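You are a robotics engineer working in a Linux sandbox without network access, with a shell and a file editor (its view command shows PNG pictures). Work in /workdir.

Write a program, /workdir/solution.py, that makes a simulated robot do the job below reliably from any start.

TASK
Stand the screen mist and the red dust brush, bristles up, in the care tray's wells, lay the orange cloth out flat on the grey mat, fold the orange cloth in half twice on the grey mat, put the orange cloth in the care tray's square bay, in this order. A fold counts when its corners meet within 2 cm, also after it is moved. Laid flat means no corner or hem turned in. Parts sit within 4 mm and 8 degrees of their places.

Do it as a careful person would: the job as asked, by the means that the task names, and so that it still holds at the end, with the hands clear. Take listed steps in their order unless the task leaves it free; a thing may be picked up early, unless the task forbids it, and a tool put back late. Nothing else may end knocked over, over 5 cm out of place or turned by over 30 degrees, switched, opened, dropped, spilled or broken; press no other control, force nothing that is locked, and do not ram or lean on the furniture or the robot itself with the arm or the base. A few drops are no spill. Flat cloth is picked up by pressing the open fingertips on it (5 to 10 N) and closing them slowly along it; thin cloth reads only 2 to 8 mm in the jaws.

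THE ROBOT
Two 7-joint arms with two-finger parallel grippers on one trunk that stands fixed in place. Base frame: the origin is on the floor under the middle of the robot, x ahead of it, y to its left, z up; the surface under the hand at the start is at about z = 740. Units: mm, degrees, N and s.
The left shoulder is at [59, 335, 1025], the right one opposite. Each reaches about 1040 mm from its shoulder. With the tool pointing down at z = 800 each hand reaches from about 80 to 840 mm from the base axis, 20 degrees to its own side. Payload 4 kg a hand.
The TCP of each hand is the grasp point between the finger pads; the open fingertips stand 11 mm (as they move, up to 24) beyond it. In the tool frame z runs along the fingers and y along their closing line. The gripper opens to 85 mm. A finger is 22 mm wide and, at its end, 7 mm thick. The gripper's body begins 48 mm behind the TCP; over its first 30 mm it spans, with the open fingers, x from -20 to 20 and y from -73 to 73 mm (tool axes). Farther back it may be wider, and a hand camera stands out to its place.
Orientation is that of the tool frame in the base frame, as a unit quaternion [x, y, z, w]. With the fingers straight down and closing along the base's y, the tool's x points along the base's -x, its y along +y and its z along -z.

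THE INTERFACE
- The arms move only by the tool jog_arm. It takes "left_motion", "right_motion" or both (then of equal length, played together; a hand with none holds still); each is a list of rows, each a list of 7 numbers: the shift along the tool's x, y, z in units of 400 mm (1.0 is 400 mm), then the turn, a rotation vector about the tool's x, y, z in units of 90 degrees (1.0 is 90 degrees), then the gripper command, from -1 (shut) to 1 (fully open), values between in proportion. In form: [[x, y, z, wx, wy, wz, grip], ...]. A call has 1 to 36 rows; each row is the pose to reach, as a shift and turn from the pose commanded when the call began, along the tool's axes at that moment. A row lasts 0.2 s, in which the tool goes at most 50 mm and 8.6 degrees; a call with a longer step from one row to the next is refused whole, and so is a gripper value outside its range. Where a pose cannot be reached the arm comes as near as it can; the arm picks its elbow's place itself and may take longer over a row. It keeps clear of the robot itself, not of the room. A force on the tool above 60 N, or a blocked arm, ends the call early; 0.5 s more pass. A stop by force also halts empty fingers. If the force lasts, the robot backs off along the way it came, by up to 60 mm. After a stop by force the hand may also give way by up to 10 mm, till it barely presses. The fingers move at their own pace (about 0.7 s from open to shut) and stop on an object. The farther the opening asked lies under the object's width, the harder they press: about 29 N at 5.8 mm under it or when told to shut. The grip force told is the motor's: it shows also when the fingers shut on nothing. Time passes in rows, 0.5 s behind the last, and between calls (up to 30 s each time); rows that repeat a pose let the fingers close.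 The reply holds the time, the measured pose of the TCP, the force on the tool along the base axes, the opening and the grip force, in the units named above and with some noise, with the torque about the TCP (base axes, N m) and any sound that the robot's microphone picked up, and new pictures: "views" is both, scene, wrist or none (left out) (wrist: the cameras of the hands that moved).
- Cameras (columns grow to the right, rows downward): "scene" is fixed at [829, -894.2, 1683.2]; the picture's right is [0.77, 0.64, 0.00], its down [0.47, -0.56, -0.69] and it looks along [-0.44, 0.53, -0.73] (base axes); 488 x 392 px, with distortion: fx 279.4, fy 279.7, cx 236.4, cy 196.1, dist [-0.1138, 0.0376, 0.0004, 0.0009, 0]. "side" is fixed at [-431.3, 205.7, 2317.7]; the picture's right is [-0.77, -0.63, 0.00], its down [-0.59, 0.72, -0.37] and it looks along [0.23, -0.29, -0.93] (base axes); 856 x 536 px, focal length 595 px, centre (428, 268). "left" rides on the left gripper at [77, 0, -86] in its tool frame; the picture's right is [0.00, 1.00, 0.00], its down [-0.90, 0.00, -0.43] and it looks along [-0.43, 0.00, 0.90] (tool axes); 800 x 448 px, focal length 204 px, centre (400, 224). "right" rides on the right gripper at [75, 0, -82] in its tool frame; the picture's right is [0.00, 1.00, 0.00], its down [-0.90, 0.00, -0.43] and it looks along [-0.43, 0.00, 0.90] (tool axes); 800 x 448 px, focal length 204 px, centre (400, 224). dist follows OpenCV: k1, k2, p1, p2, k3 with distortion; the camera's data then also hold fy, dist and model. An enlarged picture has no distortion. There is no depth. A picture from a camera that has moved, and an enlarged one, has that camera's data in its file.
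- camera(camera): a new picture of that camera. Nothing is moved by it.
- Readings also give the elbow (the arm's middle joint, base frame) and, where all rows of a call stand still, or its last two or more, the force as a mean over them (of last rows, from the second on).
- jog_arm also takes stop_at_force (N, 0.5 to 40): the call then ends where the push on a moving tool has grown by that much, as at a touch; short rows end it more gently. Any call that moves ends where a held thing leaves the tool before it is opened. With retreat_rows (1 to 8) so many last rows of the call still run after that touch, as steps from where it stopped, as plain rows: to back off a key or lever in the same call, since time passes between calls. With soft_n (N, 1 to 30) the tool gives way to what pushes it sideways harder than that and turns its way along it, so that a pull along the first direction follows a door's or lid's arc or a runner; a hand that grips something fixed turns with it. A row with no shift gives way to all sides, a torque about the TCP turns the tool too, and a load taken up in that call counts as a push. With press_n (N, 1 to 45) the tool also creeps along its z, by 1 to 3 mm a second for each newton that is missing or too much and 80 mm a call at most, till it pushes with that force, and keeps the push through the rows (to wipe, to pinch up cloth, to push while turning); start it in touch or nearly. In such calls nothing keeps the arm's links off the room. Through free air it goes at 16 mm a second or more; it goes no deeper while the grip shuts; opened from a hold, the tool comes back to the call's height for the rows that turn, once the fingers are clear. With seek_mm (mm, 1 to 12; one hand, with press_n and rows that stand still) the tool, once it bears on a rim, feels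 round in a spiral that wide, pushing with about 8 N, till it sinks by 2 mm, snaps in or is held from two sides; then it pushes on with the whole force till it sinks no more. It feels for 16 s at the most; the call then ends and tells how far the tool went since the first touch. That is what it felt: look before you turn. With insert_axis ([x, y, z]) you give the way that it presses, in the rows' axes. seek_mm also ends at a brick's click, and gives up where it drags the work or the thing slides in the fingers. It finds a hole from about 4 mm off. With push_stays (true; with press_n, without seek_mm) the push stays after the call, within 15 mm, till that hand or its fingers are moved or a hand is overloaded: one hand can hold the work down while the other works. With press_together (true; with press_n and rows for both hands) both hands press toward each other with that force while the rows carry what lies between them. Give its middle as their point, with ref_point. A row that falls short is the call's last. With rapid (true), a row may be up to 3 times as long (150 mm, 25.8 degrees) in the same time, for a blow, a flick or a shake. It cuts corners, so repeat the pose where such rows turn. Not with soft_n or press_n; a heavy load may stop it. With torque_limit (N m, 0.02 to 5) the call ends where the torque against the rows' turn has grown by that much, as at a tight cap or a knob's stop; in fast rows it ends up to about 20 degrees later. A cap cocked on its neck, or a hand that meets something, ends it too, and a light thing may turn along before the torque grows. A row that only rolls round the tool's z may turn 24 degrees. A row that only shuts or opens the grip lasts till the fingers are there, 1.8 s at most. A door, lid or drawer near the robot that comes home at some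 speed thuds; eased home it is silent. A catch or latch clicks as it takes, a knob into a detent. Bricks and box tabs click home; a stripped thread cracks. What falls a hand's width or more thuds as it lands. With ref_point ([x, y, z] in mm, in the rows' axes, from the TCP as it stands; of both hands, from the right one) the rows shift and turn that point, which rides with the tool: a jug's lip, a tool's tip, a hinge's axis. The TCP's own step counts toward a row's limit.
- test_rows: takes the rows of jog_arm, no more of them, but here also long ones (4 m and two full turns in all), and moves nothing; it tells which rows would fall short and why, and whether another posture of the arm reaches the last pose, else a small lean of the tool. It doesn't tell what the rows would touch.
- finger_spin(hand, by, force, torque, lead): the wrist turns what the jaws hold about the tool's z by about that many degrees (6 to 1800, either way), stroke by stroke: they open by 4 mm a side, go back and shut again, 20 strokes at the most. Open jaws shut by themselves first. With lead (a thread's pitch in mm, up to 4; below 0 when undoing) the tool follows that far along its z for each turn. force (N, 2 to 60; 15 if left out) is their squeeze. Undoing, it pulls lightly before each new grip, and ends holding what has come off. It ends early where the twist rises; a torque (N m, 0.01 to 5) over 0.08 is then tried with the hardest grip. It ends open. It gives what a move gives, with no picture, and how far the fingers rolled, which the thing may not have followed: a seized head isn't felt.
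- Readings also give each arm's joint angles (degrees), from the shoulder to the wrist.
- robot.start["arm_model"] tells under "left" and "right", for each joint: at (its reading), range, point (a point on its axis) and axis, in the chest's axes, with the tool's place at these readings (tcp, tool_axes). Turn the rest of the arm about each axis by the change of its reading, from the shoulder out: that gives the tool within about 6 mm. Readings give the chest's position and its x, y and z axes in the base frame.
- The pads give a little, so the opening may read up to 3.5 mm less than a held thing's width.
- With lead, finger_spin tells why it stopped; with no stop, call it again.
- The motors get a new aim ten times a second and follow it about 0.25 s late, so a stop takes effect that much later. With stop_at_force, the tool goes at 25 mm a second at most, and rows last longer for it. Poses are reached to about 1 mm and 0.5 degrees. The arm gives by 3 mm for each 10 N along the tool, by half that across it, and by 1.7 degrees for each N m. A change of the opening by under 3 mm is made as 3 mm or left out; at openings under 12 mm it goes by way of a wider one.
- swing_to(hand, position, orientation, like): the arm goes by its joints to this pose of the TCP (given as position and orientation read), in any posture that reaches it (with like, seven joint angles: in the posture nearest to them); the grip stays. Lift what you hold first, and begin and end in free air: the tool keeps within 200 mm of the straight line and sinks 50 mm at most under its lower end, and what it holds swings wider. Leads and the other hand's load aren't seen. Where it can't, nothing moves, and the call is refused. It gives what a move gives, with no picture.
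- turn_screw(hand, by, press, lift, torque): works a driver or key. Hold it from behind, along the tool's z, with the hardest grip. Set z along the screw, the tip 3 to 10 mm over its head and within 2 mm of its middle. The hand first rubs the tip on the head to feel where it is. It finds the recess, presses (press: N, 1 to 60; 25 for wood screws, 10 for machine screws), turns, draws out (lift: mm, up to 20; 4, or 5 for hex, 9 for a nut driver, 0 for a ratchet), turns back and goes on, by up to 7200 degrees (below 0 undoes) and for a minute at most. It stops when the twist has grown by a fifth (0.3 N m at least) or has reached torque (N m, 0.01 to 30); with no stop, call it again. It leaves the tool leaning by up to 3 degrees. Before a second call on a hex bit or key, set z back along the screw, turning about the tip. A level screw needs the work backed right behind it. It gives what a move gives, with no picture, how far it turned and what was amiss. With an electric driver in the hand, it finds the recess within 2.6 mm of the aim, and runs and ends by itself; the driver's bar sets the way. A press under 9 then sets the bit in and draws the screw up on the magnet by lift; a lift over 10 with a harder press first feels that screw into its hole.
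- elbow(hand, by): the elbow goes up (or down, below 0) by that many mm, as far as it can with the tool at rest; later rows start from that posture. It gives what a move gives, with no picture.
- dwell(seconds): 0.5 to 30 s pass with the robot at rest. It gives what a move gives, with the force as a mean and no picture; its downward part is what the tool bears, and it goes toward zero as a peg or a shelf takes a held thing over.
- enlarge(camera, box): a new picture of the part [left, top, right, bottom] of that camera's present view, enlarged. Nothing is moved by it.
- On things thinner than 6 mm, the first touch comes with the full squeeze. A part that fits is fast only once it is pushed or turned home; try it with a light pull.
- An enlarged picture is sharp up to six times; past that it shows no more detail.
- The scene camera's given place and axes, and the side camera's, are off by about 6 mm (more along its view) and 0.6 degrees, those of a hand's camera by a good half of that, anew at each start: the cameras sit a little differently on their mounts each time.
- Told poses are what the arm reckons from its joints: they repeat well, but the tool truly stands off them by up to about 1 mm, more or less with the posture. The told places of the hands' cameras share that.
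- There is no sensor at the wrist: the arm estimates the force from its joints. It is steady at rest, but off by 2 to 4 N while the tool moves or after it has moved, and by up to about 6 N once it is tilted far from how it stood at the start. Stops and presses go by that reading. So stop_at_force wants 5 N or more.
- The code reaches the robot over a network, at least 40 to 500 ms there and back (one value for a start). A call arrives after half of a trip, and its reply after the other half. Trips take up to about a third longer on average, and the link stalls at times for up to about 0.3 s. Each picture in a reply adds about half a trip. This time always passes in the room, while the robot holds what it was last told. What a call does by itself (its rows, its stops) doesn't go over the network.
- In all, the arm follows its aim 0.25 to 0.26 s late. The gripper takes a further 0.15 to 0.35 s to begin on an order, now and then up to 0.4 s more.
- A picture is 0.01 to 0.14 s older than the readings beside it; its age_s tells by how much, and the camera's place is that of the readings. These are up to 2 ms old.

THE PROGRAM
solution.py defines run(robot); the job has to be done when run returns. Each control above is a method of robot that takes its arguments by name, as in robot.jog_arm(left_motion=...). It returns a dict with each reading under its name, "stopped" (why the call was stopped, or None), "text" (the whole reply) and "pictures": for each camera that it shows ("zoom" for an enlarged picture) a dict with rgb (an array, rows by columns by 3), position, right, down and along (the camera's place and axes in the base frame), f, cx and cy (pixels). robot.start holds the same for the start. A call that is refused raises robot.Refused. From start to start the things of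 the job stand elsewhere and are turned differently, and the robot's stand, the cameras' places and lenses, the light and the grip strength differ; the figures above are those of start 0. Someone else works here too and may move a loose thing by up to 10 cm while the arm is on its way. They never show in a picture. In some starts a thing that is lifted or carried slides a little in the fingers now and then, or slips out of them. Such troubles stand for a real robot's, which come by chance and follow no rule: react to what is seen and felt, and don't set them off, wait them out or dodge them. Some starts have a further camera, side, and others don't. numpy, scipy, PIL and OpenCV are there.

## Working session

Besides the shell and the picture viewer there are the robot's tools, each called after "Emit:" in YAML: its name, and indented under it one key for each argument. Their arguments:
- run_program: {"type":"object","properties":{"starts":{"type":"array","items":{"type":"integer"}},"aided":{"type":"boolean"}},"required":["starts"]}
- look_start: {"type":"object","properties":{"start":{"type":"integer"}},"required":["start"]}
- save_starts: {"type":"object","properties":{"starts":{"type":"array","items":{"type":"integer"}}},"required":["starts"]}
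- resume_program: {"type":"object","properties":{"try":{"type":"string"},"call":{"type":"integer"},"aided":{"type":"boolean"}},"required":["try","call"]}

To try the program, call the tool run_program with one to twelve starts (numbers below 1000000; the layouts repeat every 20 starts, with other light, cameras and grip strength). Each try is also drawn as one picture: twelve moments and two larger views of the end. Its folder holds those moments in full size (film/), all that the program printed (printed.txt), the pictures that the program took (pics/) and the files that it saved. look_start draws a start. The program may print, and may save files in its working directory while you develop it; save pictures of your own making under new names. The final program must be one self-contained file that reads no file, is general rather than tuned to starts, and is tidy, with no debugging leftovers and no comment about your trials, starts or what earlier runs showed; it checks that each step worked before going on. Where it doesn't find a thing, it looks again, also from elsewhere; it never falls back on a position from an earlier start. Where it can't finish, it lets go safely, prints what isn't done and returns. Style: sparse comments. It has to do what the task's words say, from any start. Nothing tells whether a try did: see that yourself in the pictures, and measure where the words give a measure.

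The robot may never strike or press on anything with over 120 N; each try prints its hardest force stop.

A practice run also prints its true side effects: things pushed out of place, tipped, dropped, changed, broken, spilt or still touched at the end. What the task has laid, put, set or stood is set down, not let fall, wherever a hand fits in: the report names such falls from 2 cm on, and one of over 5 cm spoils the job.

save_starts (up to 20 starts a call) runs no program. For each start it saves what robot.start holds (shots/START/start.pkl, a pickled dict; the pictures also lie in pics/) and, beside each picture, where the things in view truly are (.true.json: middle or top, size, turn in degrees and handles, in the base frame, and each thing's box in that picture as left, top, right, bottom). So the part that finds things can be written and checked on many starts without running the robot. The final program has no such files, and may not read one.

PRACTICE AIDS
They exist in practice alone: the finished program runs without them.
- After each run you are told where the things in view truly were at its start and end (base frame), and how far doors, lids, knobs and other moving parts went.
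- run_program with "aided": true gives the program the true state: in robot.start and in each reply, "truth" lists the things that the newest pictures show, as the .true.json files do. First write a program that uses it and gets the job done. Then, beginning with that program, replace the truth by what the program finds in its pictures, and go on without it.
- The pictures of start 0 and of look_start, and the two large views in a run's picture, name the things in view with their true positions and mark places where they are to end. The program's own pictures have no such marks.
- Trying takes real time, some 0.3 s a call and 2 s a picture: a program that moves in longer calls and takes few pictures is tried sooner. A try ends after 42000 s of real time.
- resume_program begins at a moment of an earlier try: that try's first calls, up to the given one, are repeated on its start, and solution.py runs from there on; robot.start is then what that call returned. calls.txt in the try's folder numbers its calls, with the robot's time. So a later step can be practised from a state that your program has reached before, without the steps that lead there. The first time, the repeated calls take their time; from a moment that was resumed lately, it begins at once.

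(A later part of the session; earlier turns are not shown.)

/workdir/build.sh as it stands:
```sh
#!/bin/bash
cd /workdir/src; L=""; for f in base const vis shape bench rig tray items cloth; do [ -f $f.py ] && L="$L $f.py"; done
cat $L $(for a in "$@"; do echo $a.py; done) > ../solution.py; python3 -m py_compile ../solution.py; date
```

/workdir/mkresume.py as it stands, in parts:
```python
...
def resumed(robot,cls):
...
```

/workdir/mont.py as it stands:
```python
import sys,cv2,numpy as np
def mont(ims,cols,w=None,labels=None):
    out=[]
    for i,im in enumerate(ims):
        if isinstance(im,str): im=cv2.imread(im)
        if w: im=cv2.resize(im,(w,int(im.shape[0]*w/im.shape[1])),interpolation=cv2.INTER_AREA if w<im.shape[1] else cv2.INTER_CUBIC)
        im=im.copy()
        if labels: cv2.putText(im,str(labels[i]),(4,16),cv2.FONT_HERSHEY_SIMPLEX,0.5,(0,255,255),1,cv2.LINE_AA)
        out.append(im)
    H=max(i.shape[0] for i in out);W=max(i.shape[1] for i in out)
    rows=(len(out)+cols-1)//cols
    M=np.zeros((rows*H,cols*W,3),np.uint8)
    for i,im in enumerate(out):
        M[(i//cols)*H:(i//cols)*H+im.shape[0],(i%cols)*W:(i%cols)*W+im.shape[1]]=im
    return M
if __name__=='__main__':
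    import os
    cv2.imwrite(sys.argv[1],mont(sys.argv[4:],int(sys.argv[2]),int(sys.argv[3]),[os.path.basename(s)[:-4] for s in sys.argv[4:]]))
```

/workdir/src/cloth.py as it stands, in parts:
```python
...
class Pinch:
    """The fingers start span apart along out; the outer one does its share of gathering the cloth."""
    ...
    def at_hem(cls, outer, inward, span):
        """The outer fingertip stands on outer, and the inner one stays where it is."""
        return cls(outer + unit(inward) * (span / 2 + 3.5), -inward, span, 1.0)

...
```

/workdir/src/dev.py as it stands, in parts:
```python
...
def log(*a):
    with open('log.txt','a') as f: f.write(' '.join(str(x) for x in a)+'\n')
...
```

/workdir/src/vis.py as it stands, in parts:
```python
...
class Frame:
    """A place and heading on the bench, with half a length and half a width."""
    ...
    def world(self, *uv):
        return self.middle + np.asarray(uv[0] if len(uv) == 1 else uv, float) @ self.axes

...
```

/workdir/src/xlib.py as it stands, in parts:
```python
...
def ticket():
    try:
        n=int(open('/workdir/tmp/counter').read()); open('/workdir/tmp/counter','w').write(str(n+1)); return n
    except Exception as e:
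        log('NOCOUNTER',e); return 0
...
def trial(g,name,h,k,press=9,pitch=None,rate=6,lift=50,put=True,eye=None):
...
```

View /workdir/tmp/a.png

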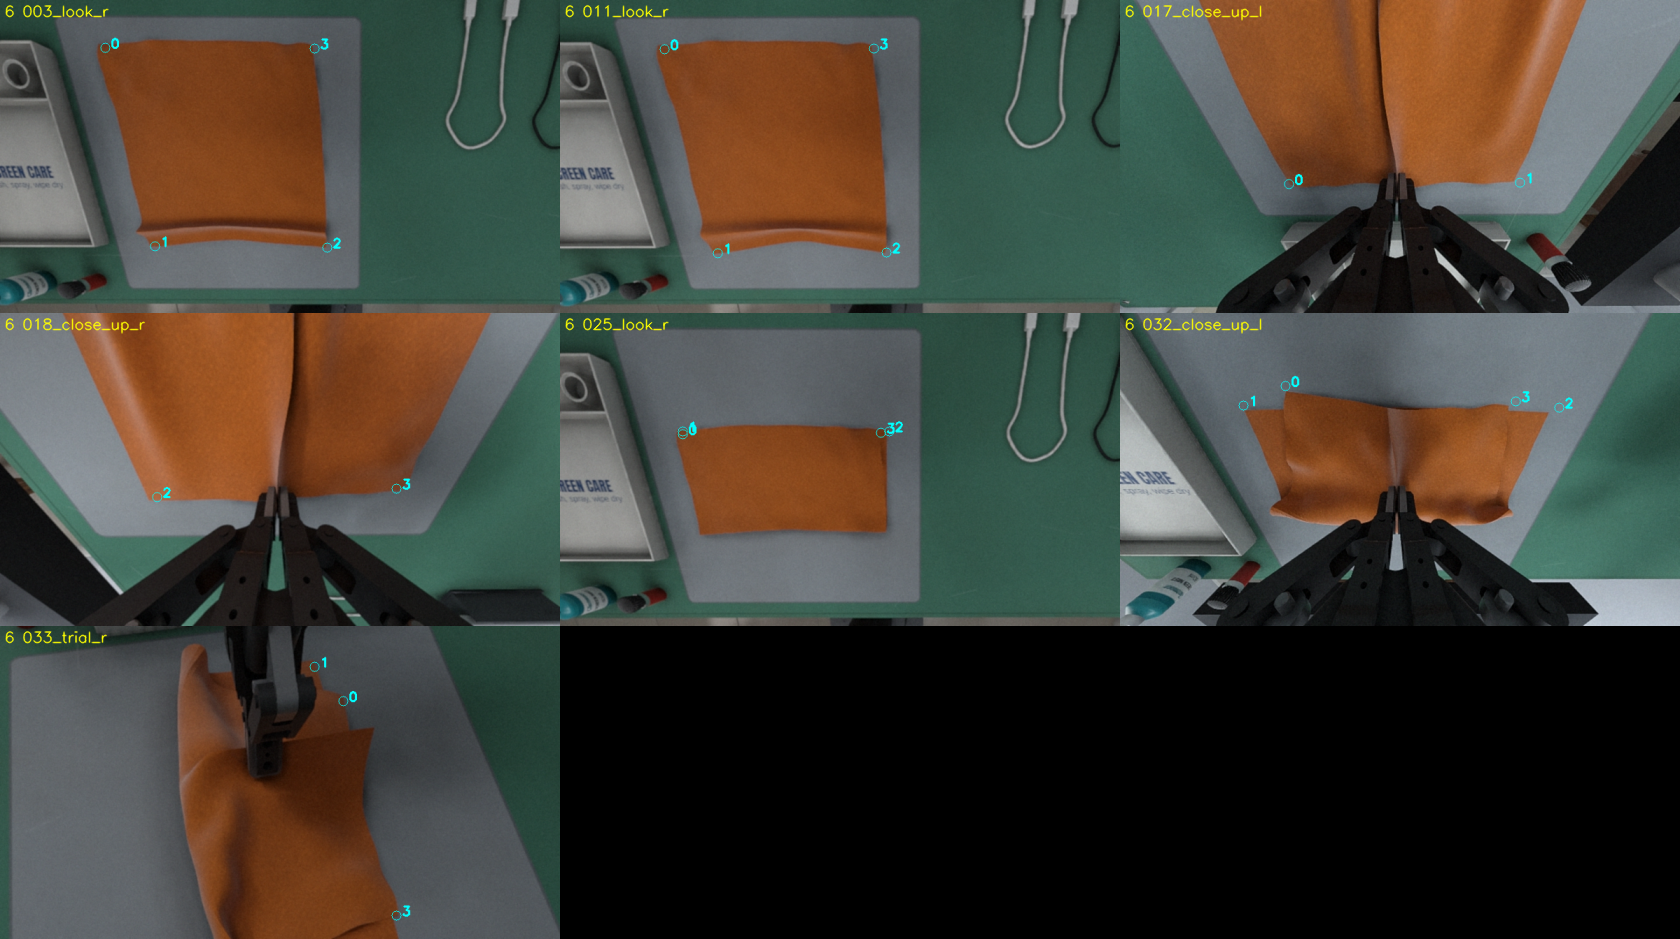

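```bash
cd /workdir && python3 mkresume.py 013_start6:102 && cat > src/exp11.py <<'E'

def run(robot):
    g=resumed(robot,Cloth); m=g.mat; n=ticket(); log('TICKET',n)
    st=Frame((522,3),0,(75,151)); X,Y=st.axes
    kw=dict(put=False,eye='right')
    if n==0: trial(g,'scoop short end','left',Pinch.at_hem(st.world(0,151+8),-Y,60),lift=70,**kw)
    if n==1: trial(g,'fold edge along','left',Pinch(st.world(-75+7,0),Y,60),lift=60,**kw)
    if n==2: trial(g,'scoop fold edge','left',Pinch.at_hem(st.world(-75-8,0),X,60),lift=60,**kw)
    if n==3: trial(g,'open edge along','left',Pinch(st.world(75-3,0),Y,60),pitch=-8,lift=60,**kw)
E
echo 0 > tmp/counter; ./build.sh dev resume xlib exp11 guard
```

```text
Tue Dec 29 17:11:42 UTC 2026
```

Emit:
resume_program:
  try: "013_start6"
  call: 102
  aided: true

```text
start 6: the program ran to its end; ended at 233 s after 7 calls; force stops 0; side effects: microfibre is still touched; picture: runs/014_start6/film.png
truly, at the start (base frame, mm): screen mist middle [343.0, 343.0, 785.0], turned -81.0 degrees; red dust brush middle [344.0, 250.0, 768.0], turned -147.0 degrees; orange cloth middle [411.0, -296.0, 762.0], its own corners [[423.0, -301.0, 741.0], [411.0, -393.0, 741.0], [399.0, -279.0, 807.0], [459.0, -199.0, 741.0]], 24% lying open; grey mat top [518.0, 5.0, 740.0], turned -90.0 degrees; care tray's square bay top [507.0, 315.0, 744.0], turned -90.0 degrees; care tray middle [538.0, 315.0, 755.0], turned -90.0 degrees; white charging lead middle [617.0, -360.0, 742.0]
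truly, at the end (base frame, mm): screen mist middle [343.0, 343.0, 785.0], turned -81.0 degrees; red dust brush middle [344.0, 250.0, 768.0], turned -147.0 degrees; orange cloth middle [525.0, 5.0, 766.0], its own corners [[578.0, 120.0, 824.0], [579.0, 127.0, 812.0], [592.0, -141.0, 741.0], [592.0, -121.0, 742.0]], 42% lying open; grey mat top [518.0, 5.0, 740.0], turned -90.0 degrees; care tray's square bay top [507.0, 315.0, 744.0], turned -90.0 degrees; care tray middle [538.0, 315.0, 755.0], turned -90.0 degrees; white charging lead middle [617.0, -360.0, 742.0]; small flat plug middle [716.0, -334.0, 744.0], turned -90.0 degrees; wide plug middle [717.0, -386.0, 744.0], turned -90.0 degrees; black charging lead middle [617.0, -484.0, 742.0]; round pin plug middle [720.0, -458.0, 744.0], turned -90.0 degrees; wide plug middle [717.0, -510.0, 744.0], turned -90.0 degrees; silver phone middle [851.0, -355.0, 772.0], turned -90.0 degrees; purple phone middle [833.0, -440.0, 772.0], turned -90.0 degrees; white charging lead middle [617.0, -608.0, 742.0]
```

Emit:
resume_program:
  try: "013_start6"
  call: 102
  aided: true

```text
start 6: the program ran to its end; ended at 235 s after 7 calls; force stops 0; side effects: microfibre is still touched; picture: runs/015_start6/film.png
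truly, at the start (base frame, mm): screen mist middle [343.0, 343.0, 785.0], turned -81.0 degrees; red dust brush middle [344.0, 250.0, 768.0], turned -147.0 degrees; orange cloth middle [411.0, -296.0, 762.0], its own corners [[423.0, -301.0, 741.0], [411.0, -393.0, 741.0], [399.0, -279.0, 807.0], [459.0, -199.0, 741.0]], 24% lying open; grey mat top [518.0, 5.0, 740.0], turned -90.0 degrees; care tray's square bay top [507.0, 315.0, 744.0], turned -90.0 degrees; care tray middle [538.0, 315.0, 755.0], turned -90.0 degrees; white charging lead middle [617.0, -360.0, 742.0]
truly, at the end (base frame, mm): screen mist middle [343.0, 343.0, 785.0], turned -81.0 degrees; red dust brush middle [344.0, 250.0, 768.0], turned -147.0 degrees; orange cloth middle [515.0, 4.0, 758.0], its own corners [[569.0, 114.0, 742.0], [580.0, 139.0, 741.0], [577.0, -136.0, 741.0], [573.0, -94.0, 742.0]], 40% lying open; grey mat top [518.0, 5.0, 740.0], turned -90.0 degrees; care tray's square bay top [507.0, 315.0, 744.0], turned -90.0 degrees; white charging lead middle [617.0, -360.0, 742.0]; small flat plug middle [716.0, -334.0, 744.0], turned -90.0 degrees; wide plug middle [717.0, -386.0, 744.0], turned -90.0 degrees; black charging lead middle [617.0, -484.0, 742.0]; care tray middle [538.0, 315.0, 755.0], turned -90.0 degrees; round pin plug middle [720.0, -458.0, 744.0], turned -90.0 degrees; wide plug middle [717.0, -510.0, 744.0], turned -90.0 degrees; silver phone middle [851.0, -355.0, 772.0], turned -90.0 degrees; purple phone middle [833.0, -440.0, 772.0], turned -90.0 degrees; white charging lead middle [617.0, -608.0, 742.0]
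```

Emit:
resume_program:
  try: "013_start6"
  call: 102
  aided: true

```text
start 6: the program ran to its end; ended at 234 s after 7 calls; force stops 0; side effects: microfibre is still touched; picture: runs/016_start6/film.png
truly, at the start (base frame, mm): screen mist middle [343.0, 343.0, 785.0], turned -81.0 degrees; red dust brush middle [344.0, 250.0, 768.0], turned -147.0 degrees; orange cloth middle [411.0, -296.0, 762.0], its own corners [[423.0, -301.0, 741.0], [411.0, -393.0, 741.0], [399.0, -279.0, 807.0], [459.0, -199.0, 741.0]], 24% lying open; grey mat top [518.0, 5.0, 740.0], turned -90.0 degrees; care tray's square bay top [507.0, 315.0, 744.0], turned -90.0 degrees; care tray middle [538.0, 315.0, 755.0], turned -90.0 degrees; white charging lead middle [617.0, -360.0, 742.0]
truly, at the end (base frame, mm): screen mist middle [343.0, 343.0, 785.0], turned -81.0 degrees; red dust brush middle [344.0, 250.0, 768.0], turned -147.0 degrees; orange cloth middle [528.0, 2.0, 762.0], its own corners [[581.0, 132.0, 741.0], [572.0, 148.0, 741.0], [579.0, -146.0, 741.0], [585.0, -122.0, 742.0]], 38% lying open; care tray's square bay top [507.0, 315.0, 744.0], turned -90.0 degrees; white charging lead middle [617.0, -360.0, 742.0]; small flat plug middle [716.0, -334.0, 744.0], turned -90.0 degrees; wide plug middle [717.0, -386.0, 744.0], turned -90.0 degrees; care tray middle [538.0, 315.0, 755.0], turned -90.0 degrees; black charging lead middle [617.0, -484.0, 742.0]; round pin plug middle [720.0, -458.0, 744.0], turned -90.0 degrees; wide plug middle [717.0, -510.0, 744.0], turned -90.0 degrees; silver phone middle [851.0, -355.0, 772.0], turned -90.0 degrees; purple phone middle [833.0, -440.0, 772.0], turned -90.0 degrees; white charging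 lead middle [617.0, -608.0, 742.0]
```

Emit:
resume_program:
  try: "013_start6"
  call: 102
  aided: true

```text
start 6: the program ran to its end; ended at 234 s after 7 calls; force stops 0; side effects: microfibre is still touched; picture: runs/017_start6/film.png
truly, at the start (base frame, mm): screen mist middle [343.0, 343.0, 785.0], turned -81.0 degrees; red dust brush middle [344.0, 250.0, 768.0], turned -147.0 degrees; orange cloth middle [411.0, -296.0, 762.0], its own corners [[423.0, -301.0, 741.0], [411.0, -393.0, 741.0], [399.0, -279.0, 807.0], [459.0, -199.0, 741.0]], 24% lying open; grey mat top [518.0, 5.0, 740.0], turned -90.0 degrees; care tray's square bay top [507.0, 315.0, 744.0], turned -90.0 degrees; care tray middle [538.0, 315.0, 755.0], turned -90.0 degrees; white charging lead middle [617.0, -360.0, 742.0]
truly, at the end (base frame, mm): screen mist middle [343.0, 343.0, 785.0], turned -81.0 degrees; red dust brush middle [344.0, 250.0, 768.0], turned -147.0 degrees; orange cloth middle [534.0, 3.0, 751.0], its own corners [[626.0, 96.0, 741.0], [592.0, 151.0, 741.0], [596.0, -144.0, 741.0], [613.0, -90.0, 741.0]], 48% lying open; care tray's square bay top [507.0, 315.0, 744.0], turned -90.0 degrees; white charging lead middle [617.0, -360.0, 742.0]; small flat plug middle [716.0, -334.0, 744.0], turned -90.0 degrees; wide plug middle [717.0, -386.0, 744.0], turned -90.0 degrees; care tray middle [538.0, 315.0, 755.0], turned -90.0 degrees; black charging lead middle [617.0, -484.0, 742.0]; round pin plug middle [720.0, -458.0, 744.0], turned -90.0 degrees; wide plug middle [717.0, -510.0, 744.0], turned -90.0 degrees; silver phone middle [851.0, -355.0, 772.0], turned -90.0 degrees; purple phone middle [833.0, -440.0, 772.0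], turned -90.0 degrees; white charging lead middle [617.0, -608.0, 742.0]
```

```bash
cd /workdir; grep -h 'TRIAL\|CRASH\|Error' runs/01[4-7]_start6/log.txt; head -3 runs/014_start6/log.txt | cut -c1-100;  python3 kv.py 4 480 '01[4-7]_start6/k*'
```

```text
TRIAL scoop short end w 3.2 closed [[-18, -23], [-14, -17], [0, 0], [0, 4]] lifted [[-11, -32, 83], [-13, -24, 71], [-1, 7, 0], [1, 15, 0]]
TRIAL fold edge along w 2.0 closed [[-15, -24], [-10, 0], [-7, 1], [-9, 24]] lifted [[-20, -38, 1], [-12, -12, 0], [-16, 12, 0], [-18, 42, 0]]
TRIAL scoop fold edge w 2.0 closed [[-8, -6], [-7, 0], [-10, 1], [-8, 1]] lifted [[-8, -20, 0], [-20, -3, 0], [-14, 2, 0], [-6, 14, 0]]
TRIAL open edge along w 2.0 closed [[26, -34], [0, 0], [3, 4], [19, 24]] lifted [[37, -56, 0], [0, 0, 0], [3, 4, 0], [22, 46, -1]]
resume keys ['stopped', 'text', 'time_s', 'left_position', 'left_orientation', 'left_contact_force',
resumed 013_start6:102
TICKET 0
```

View /workdir/tmp/a.png

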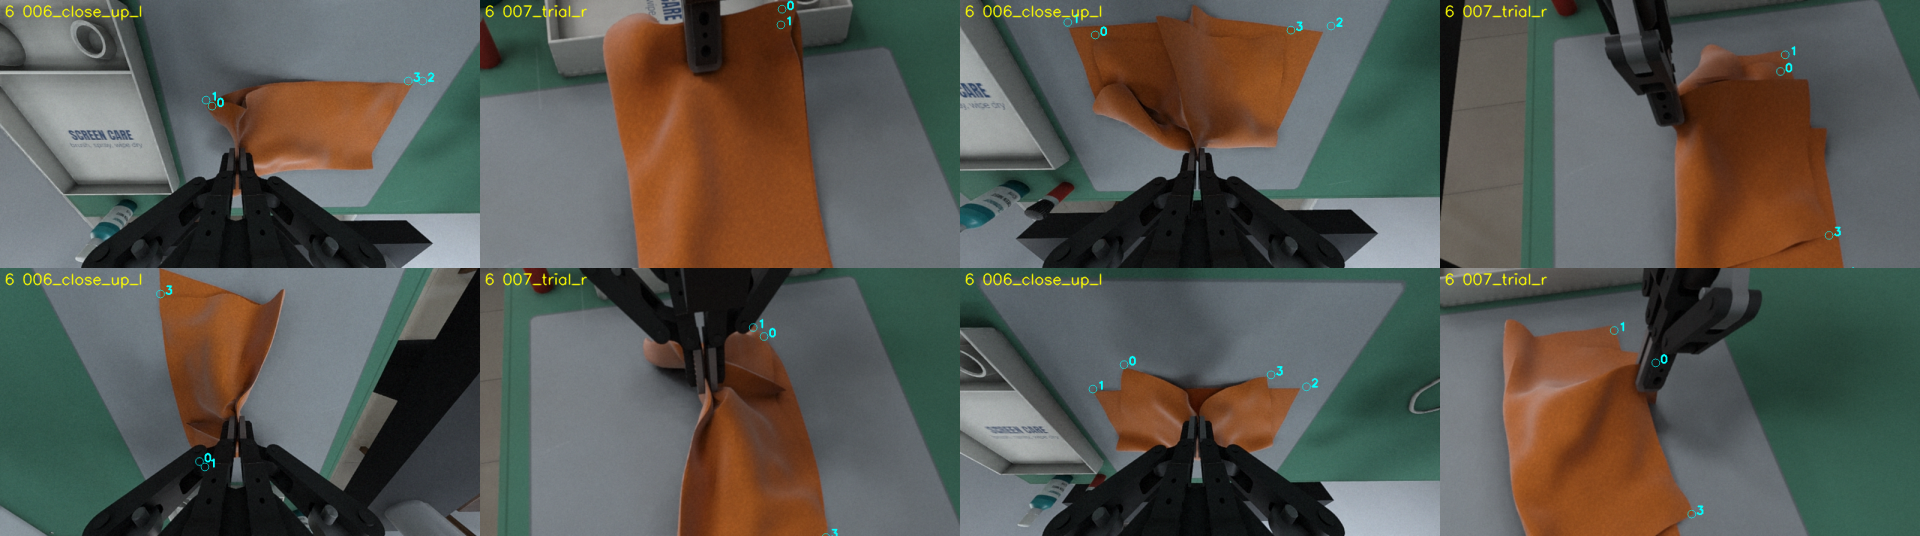

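```bash
cd /workdir; ls; ls src runs; wc -l src/*.py; cat build.sh; cat src/const.py src/base.py
```

```text
__pycache__
build.sh
feat.py
kv.py
lib.py
mkresume.py
mock.py
mont.py
pics
runs
shots
solution.py
src
start0
story.py
summ.py
tmp
tv.py
runs:
002_start0
003_start0
003_start1
003_start2
004_start0
004_start1
004_start2
004_start3
004_start4
004_start5
005_start10
005_start11
005_start12
005_start14
005_start15
005_start16
005_start19
005_start4
005_start6
005_start7
005_start8
005_start9
006_start1
006_start11
006_start12
006_start14
006_start15
006_start16
006_start19
006_start3
006_start4
006_start5
006_start6
006_start8
007_start0
007_start1
007_start11
007_start14
007_start19
007_start3
007_start4
007_start8
008_start0
008_start1
008_start11
008_start12
008_start14
008_start16
008_start19
008_start3
008_start4
008_start5
008_start6
008_start8
009_start16
010_start6
011_start0
011_start1
011_start11
011_start12
011_start14
011_start16
011_start19
011_start3
011_start4
011_start5
011_start6
011_start8
012_start0
012_start1
012_start11
012_start12
012_start14
012_start16
012_start19
012_start3
012_start4
012_start5
012_start6
012_start8
013_start6
014_start6
015_start6
016_start6
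017_start6

src:
base.py
bench.py
cloth.py
const.py
dev.py
exp1.py
exp10.py
exp11.py
exp2.py
exp3.py
exp4.py
exp5.py
exp6.py
exp7.py
exp8.py
exp9.py
guard.py
resume.py
rig.py
shape.py
t.py
vis.py
xlib.py
  173 src/base.py
   78 src/bench.py
  389 src/cloth.py
   13 src/const.py
   49 src/dev.py
   22 src/exp1.py
   16 src/exp10.py
    9 src/exp11.py
   12 src/exp2.py
   19 src/exp3.py
   17 src/exp4.py
   32 src/exp5.py
   58 src/exp6.py
   65 src/exp7.py
   74 src/exp8.py
   89 src/exp9.py
    6 src/guard.py
   17 src/resume.py
   75 src/rig.py
  101 src/shape.py
    7 src/t.py
  135 src/vis.py
   57 src/xlib.py
 1513 total
#!/bin/bash
cd /workdir/src; L=""; for f in base const vis shape bench rig tray items cloth; do [ -f $f.py ] && L="$L $f.py"; done
cat $L $(for a in "$@"; do echo $a.py; done) > ../solution.py; python3 -m py_compile ../solution.py; date


BENCH_Z = 740.0
MAT_HALF = vec(190, 200)
CLOTH = 290.0


class GiveUp(Exception):
    pass


SPAN, OVERLAP, PRESS, RATE, PULL, ROUNDS = 58.0, 3.0, 9, 6, 18, 30
TAUT, STROKE, BEYOND = 6, 6, 15
import cv2
import numpy as np
from scipy import ndimage, optimize
from scipy.spatial.transform import Rotation

HANDS = ("left", "right")
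SIDE = {"left": 1.0, "right": -1.0}
UP = np.array([0.0, 0.0, 1.0])


def vec(*a):
    return np.array(a, float)


def norm(v):
    return float(np.linalg.norm(v))


def unit(v):
    return np.asarray(v, float) / max(norm(v), 1e-9)


def at(xy, z):
    return vec(xy[0], xy[1], z)


def heading(v):
    return float(np.degrees(np.arctan2(v[1], v[0])))


def toward(angle):
    return vec(np.cos(np.radians(angle)), np.sin(np.radians(angle)))


def wrap(angle, period=360.0):
    return (angle + period / 2) % period - period / 2


def turn_of(tilt):
    """Tool rotation for (yaw, pitch, roll); all zero is fingers down with the camera on the far side."""
    yaw, pitch, roll = (tuple(tilt) + (0.0, 0.0))[:3]
    return Rotation.from_euler("ZXY", [yaw, roll, -pitch], degrees=True) * Rotation.from_euler("x", np.pi)


def tilt_of(rotation):
    yaw, roll, pitch = (rotation * Rotation.from_euler("x", np.pi)).as_euler("ZXY", degrees=True)
    return vec(yaw, -pitch, roll)


class Arm:
    """Kinematics of one arm, from the model that the robot gives."""

    def __init__(self, start, hand):
        model = start["arm_model"][hand]
        chest, axes = np.array(start["chest position"]), np.array(start["chest axes"])
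        self.zero = np.array(model["at"])
        self.range = np.array(model["range"])
        self.points = np.array(model["point"]) @ axes + chest
        self.axes = np.array(model["axis"]) @ axes
        self.tcp = np.array(model["tcp"]) @ axes + chest
        self.tool = (np.array(model["tool_axes"]) @ axes).T
        self.shoulder = self.points[1]
        self.length = norm(self.points[3] - self.points[1]) + norm(self.points[5] - self.points[3])
        self.hand_length = norm(self.tcp - self.points[5])
        self.home = vec(0, 25, 0, 90, 0, 65, 0)

    def forward(self, joints):
        p, tool = self.tcp, self.tool
        turns = Rotation.from_rotvec(self.axes * (joints - self.zero)[:, None], degrees=True).as_matrix()
        for point, turn in zip(self.points[::-1], turns[::-1]):
            p, tool = point + turn @ (p - point), turn @ tool
        return p, tool

    def posture(self, p, tilt):
        """Joint angles near the home posture for a pose, and the miss in mm."""
        goal = turn_of(tilt).as_matrix()

        def miss(q):
            tcp, tool = self.forward(q)
            return np.r_[tcp - p, 200 * (tool - goal).ravel(), 0.02 * (q - self.home)]

        fit = optimize.least_squares(miss, self.home, bounds=(self.range[:, 0] + 2, self.range[:, 1] - 2), max_nfev=40)
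        return fit.x, norm(fit.fun[:12])

    def slack(self, p, tilt):
        """How much farther the arm could stretch at this pose."""
        return self.length - norm(p - turn_of(tilt).apply([0, 0, self.hand_length]) - self.shoulder)


class Rig:
    """Moves the hands to poses in the base frame and keeps the newest readings."""

    def __init__(self, robot):
        self.robot = robot
        self.now = dict(robot.start)
        self.arms = {h: Arm(robot.start, h) for h in HANDS}
        self.opening = {h: 0.0 if self.now[h + "_grip_force"] > 5 else min(85.0, self.width(h)) for h in HANDS}

    def call(self, name, **kw):
        reply = getattr(self.robot, name)(**kw)
        self.now.update(reply)
        return reply

    def pos(self, h):
        return np.array(self.now[h + "_position"], float)

    def rot(self, h):
        return Rotation.from_quat(self.now[h + "_orientation"])

    def tilt(self, h):
        return tilt_of(self.rot(h))

    def width(self, h):
        return self.now[h + "_grip_width"]

    def force(self, h):
        return np.array(self.now[h + "_contact_force"], float)

    def swing(self, h, p, tilt):
        joints, _ = self.arms[h].posture(p, tilt)
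        try:
            self.call("swing_to", hand=h, position=p.tolist(), orientation=turn_of(tilt).as_quat().tolist(),
                      like=joints.tolist())
        except self.robot.Refused:
            return False
        return norm(self.pos(h) - p) < 20

    def plan(self, paths, step, turn):
        """Cuts paths of (position, tilt, opening) into rows that the hands play together; None keeps a value."""
        last = {h: (self.pos(h), self.tilt(h), self.opening[h]) for h in paths}
        out = {h: [] for h in paths}
        for i in range(max(len(path) for path in paths.values())):
            goal, count = {}, 1
            for h, path in paths.items():
                p, tilt, w = (tuple(path[min(i, len(path) - 1)]) + (None, None))[:3]
                p = last[h][0] if p is None else p
                tilt = last[h][1] if tilt is None else np.r_[tilt, 0, 0][:3]
                goal[h] = (p, tilt, last[h][2] if w is None else w)
                change = np.abs(tilt - last[h][1])
                count = max(count, norm(p - last[h][0]) / step, (np.hypot(*change[:2]) + change[2]) / turn)
            shares = np.linspace(0, 1, int(np.ceil(count)) + 1)[1:]
            for h in paths:
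                (p0, t0, _), (p1, t1, w) = last[h], goal[h]
                out[h] += [(p0 + (p1 - p0) * s, t0 + (t1 - t0) * s, w) for s in shares]
            last = goal
        return out

    def run(self, paths, step=48.0, turn=8.2, hold=0, **kw):
        """Plays the paths; tells whether every hand got to the end of its own."""
        plan = {h: rows + rows[-1:] * hold for h, rows in self.plan(paths, step, turn).items()}
        for i in range(0, len(next(iter(plan.values()))), 36):
            motions = {}
            for h, rows in plan.items():
                p0, back = self.pos(h), self.rot(h).inv()
                motions[h + "_motion"] = [np.r_[back.apply(p - p0) / 400,
                                                (back * turn_of(tilt)).as_rotvec(degrees=True) / 90,
                                                np.clip(w / 42.5 - 1, -1, 1)].tolist()
                                          for p, tilt, w in rows[i:i + 36]]
            try:
                reply = self.call("jog_arm", **motions, **kw)
            except self.robot.Refused:
                return False
            arrived = not reply["stopped"]
            for h, rows in plan.items():
                p, tilt, self.opening[h] = rows[i:i + 36][-1]
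                off = np.degrees((self.rot(h).inv() * turn_of(tilt)).magnitude())
                arrived &= "press_n" in kw or (norm(self.pos(h) - p) < 8 and off < 4)
            if not arrived:
                return False
        return True

    def go(self, h, p=None, tilt=None, w=None, **kw):
        return self.run({h: [(p, tilt, w)]}, **kw)
```

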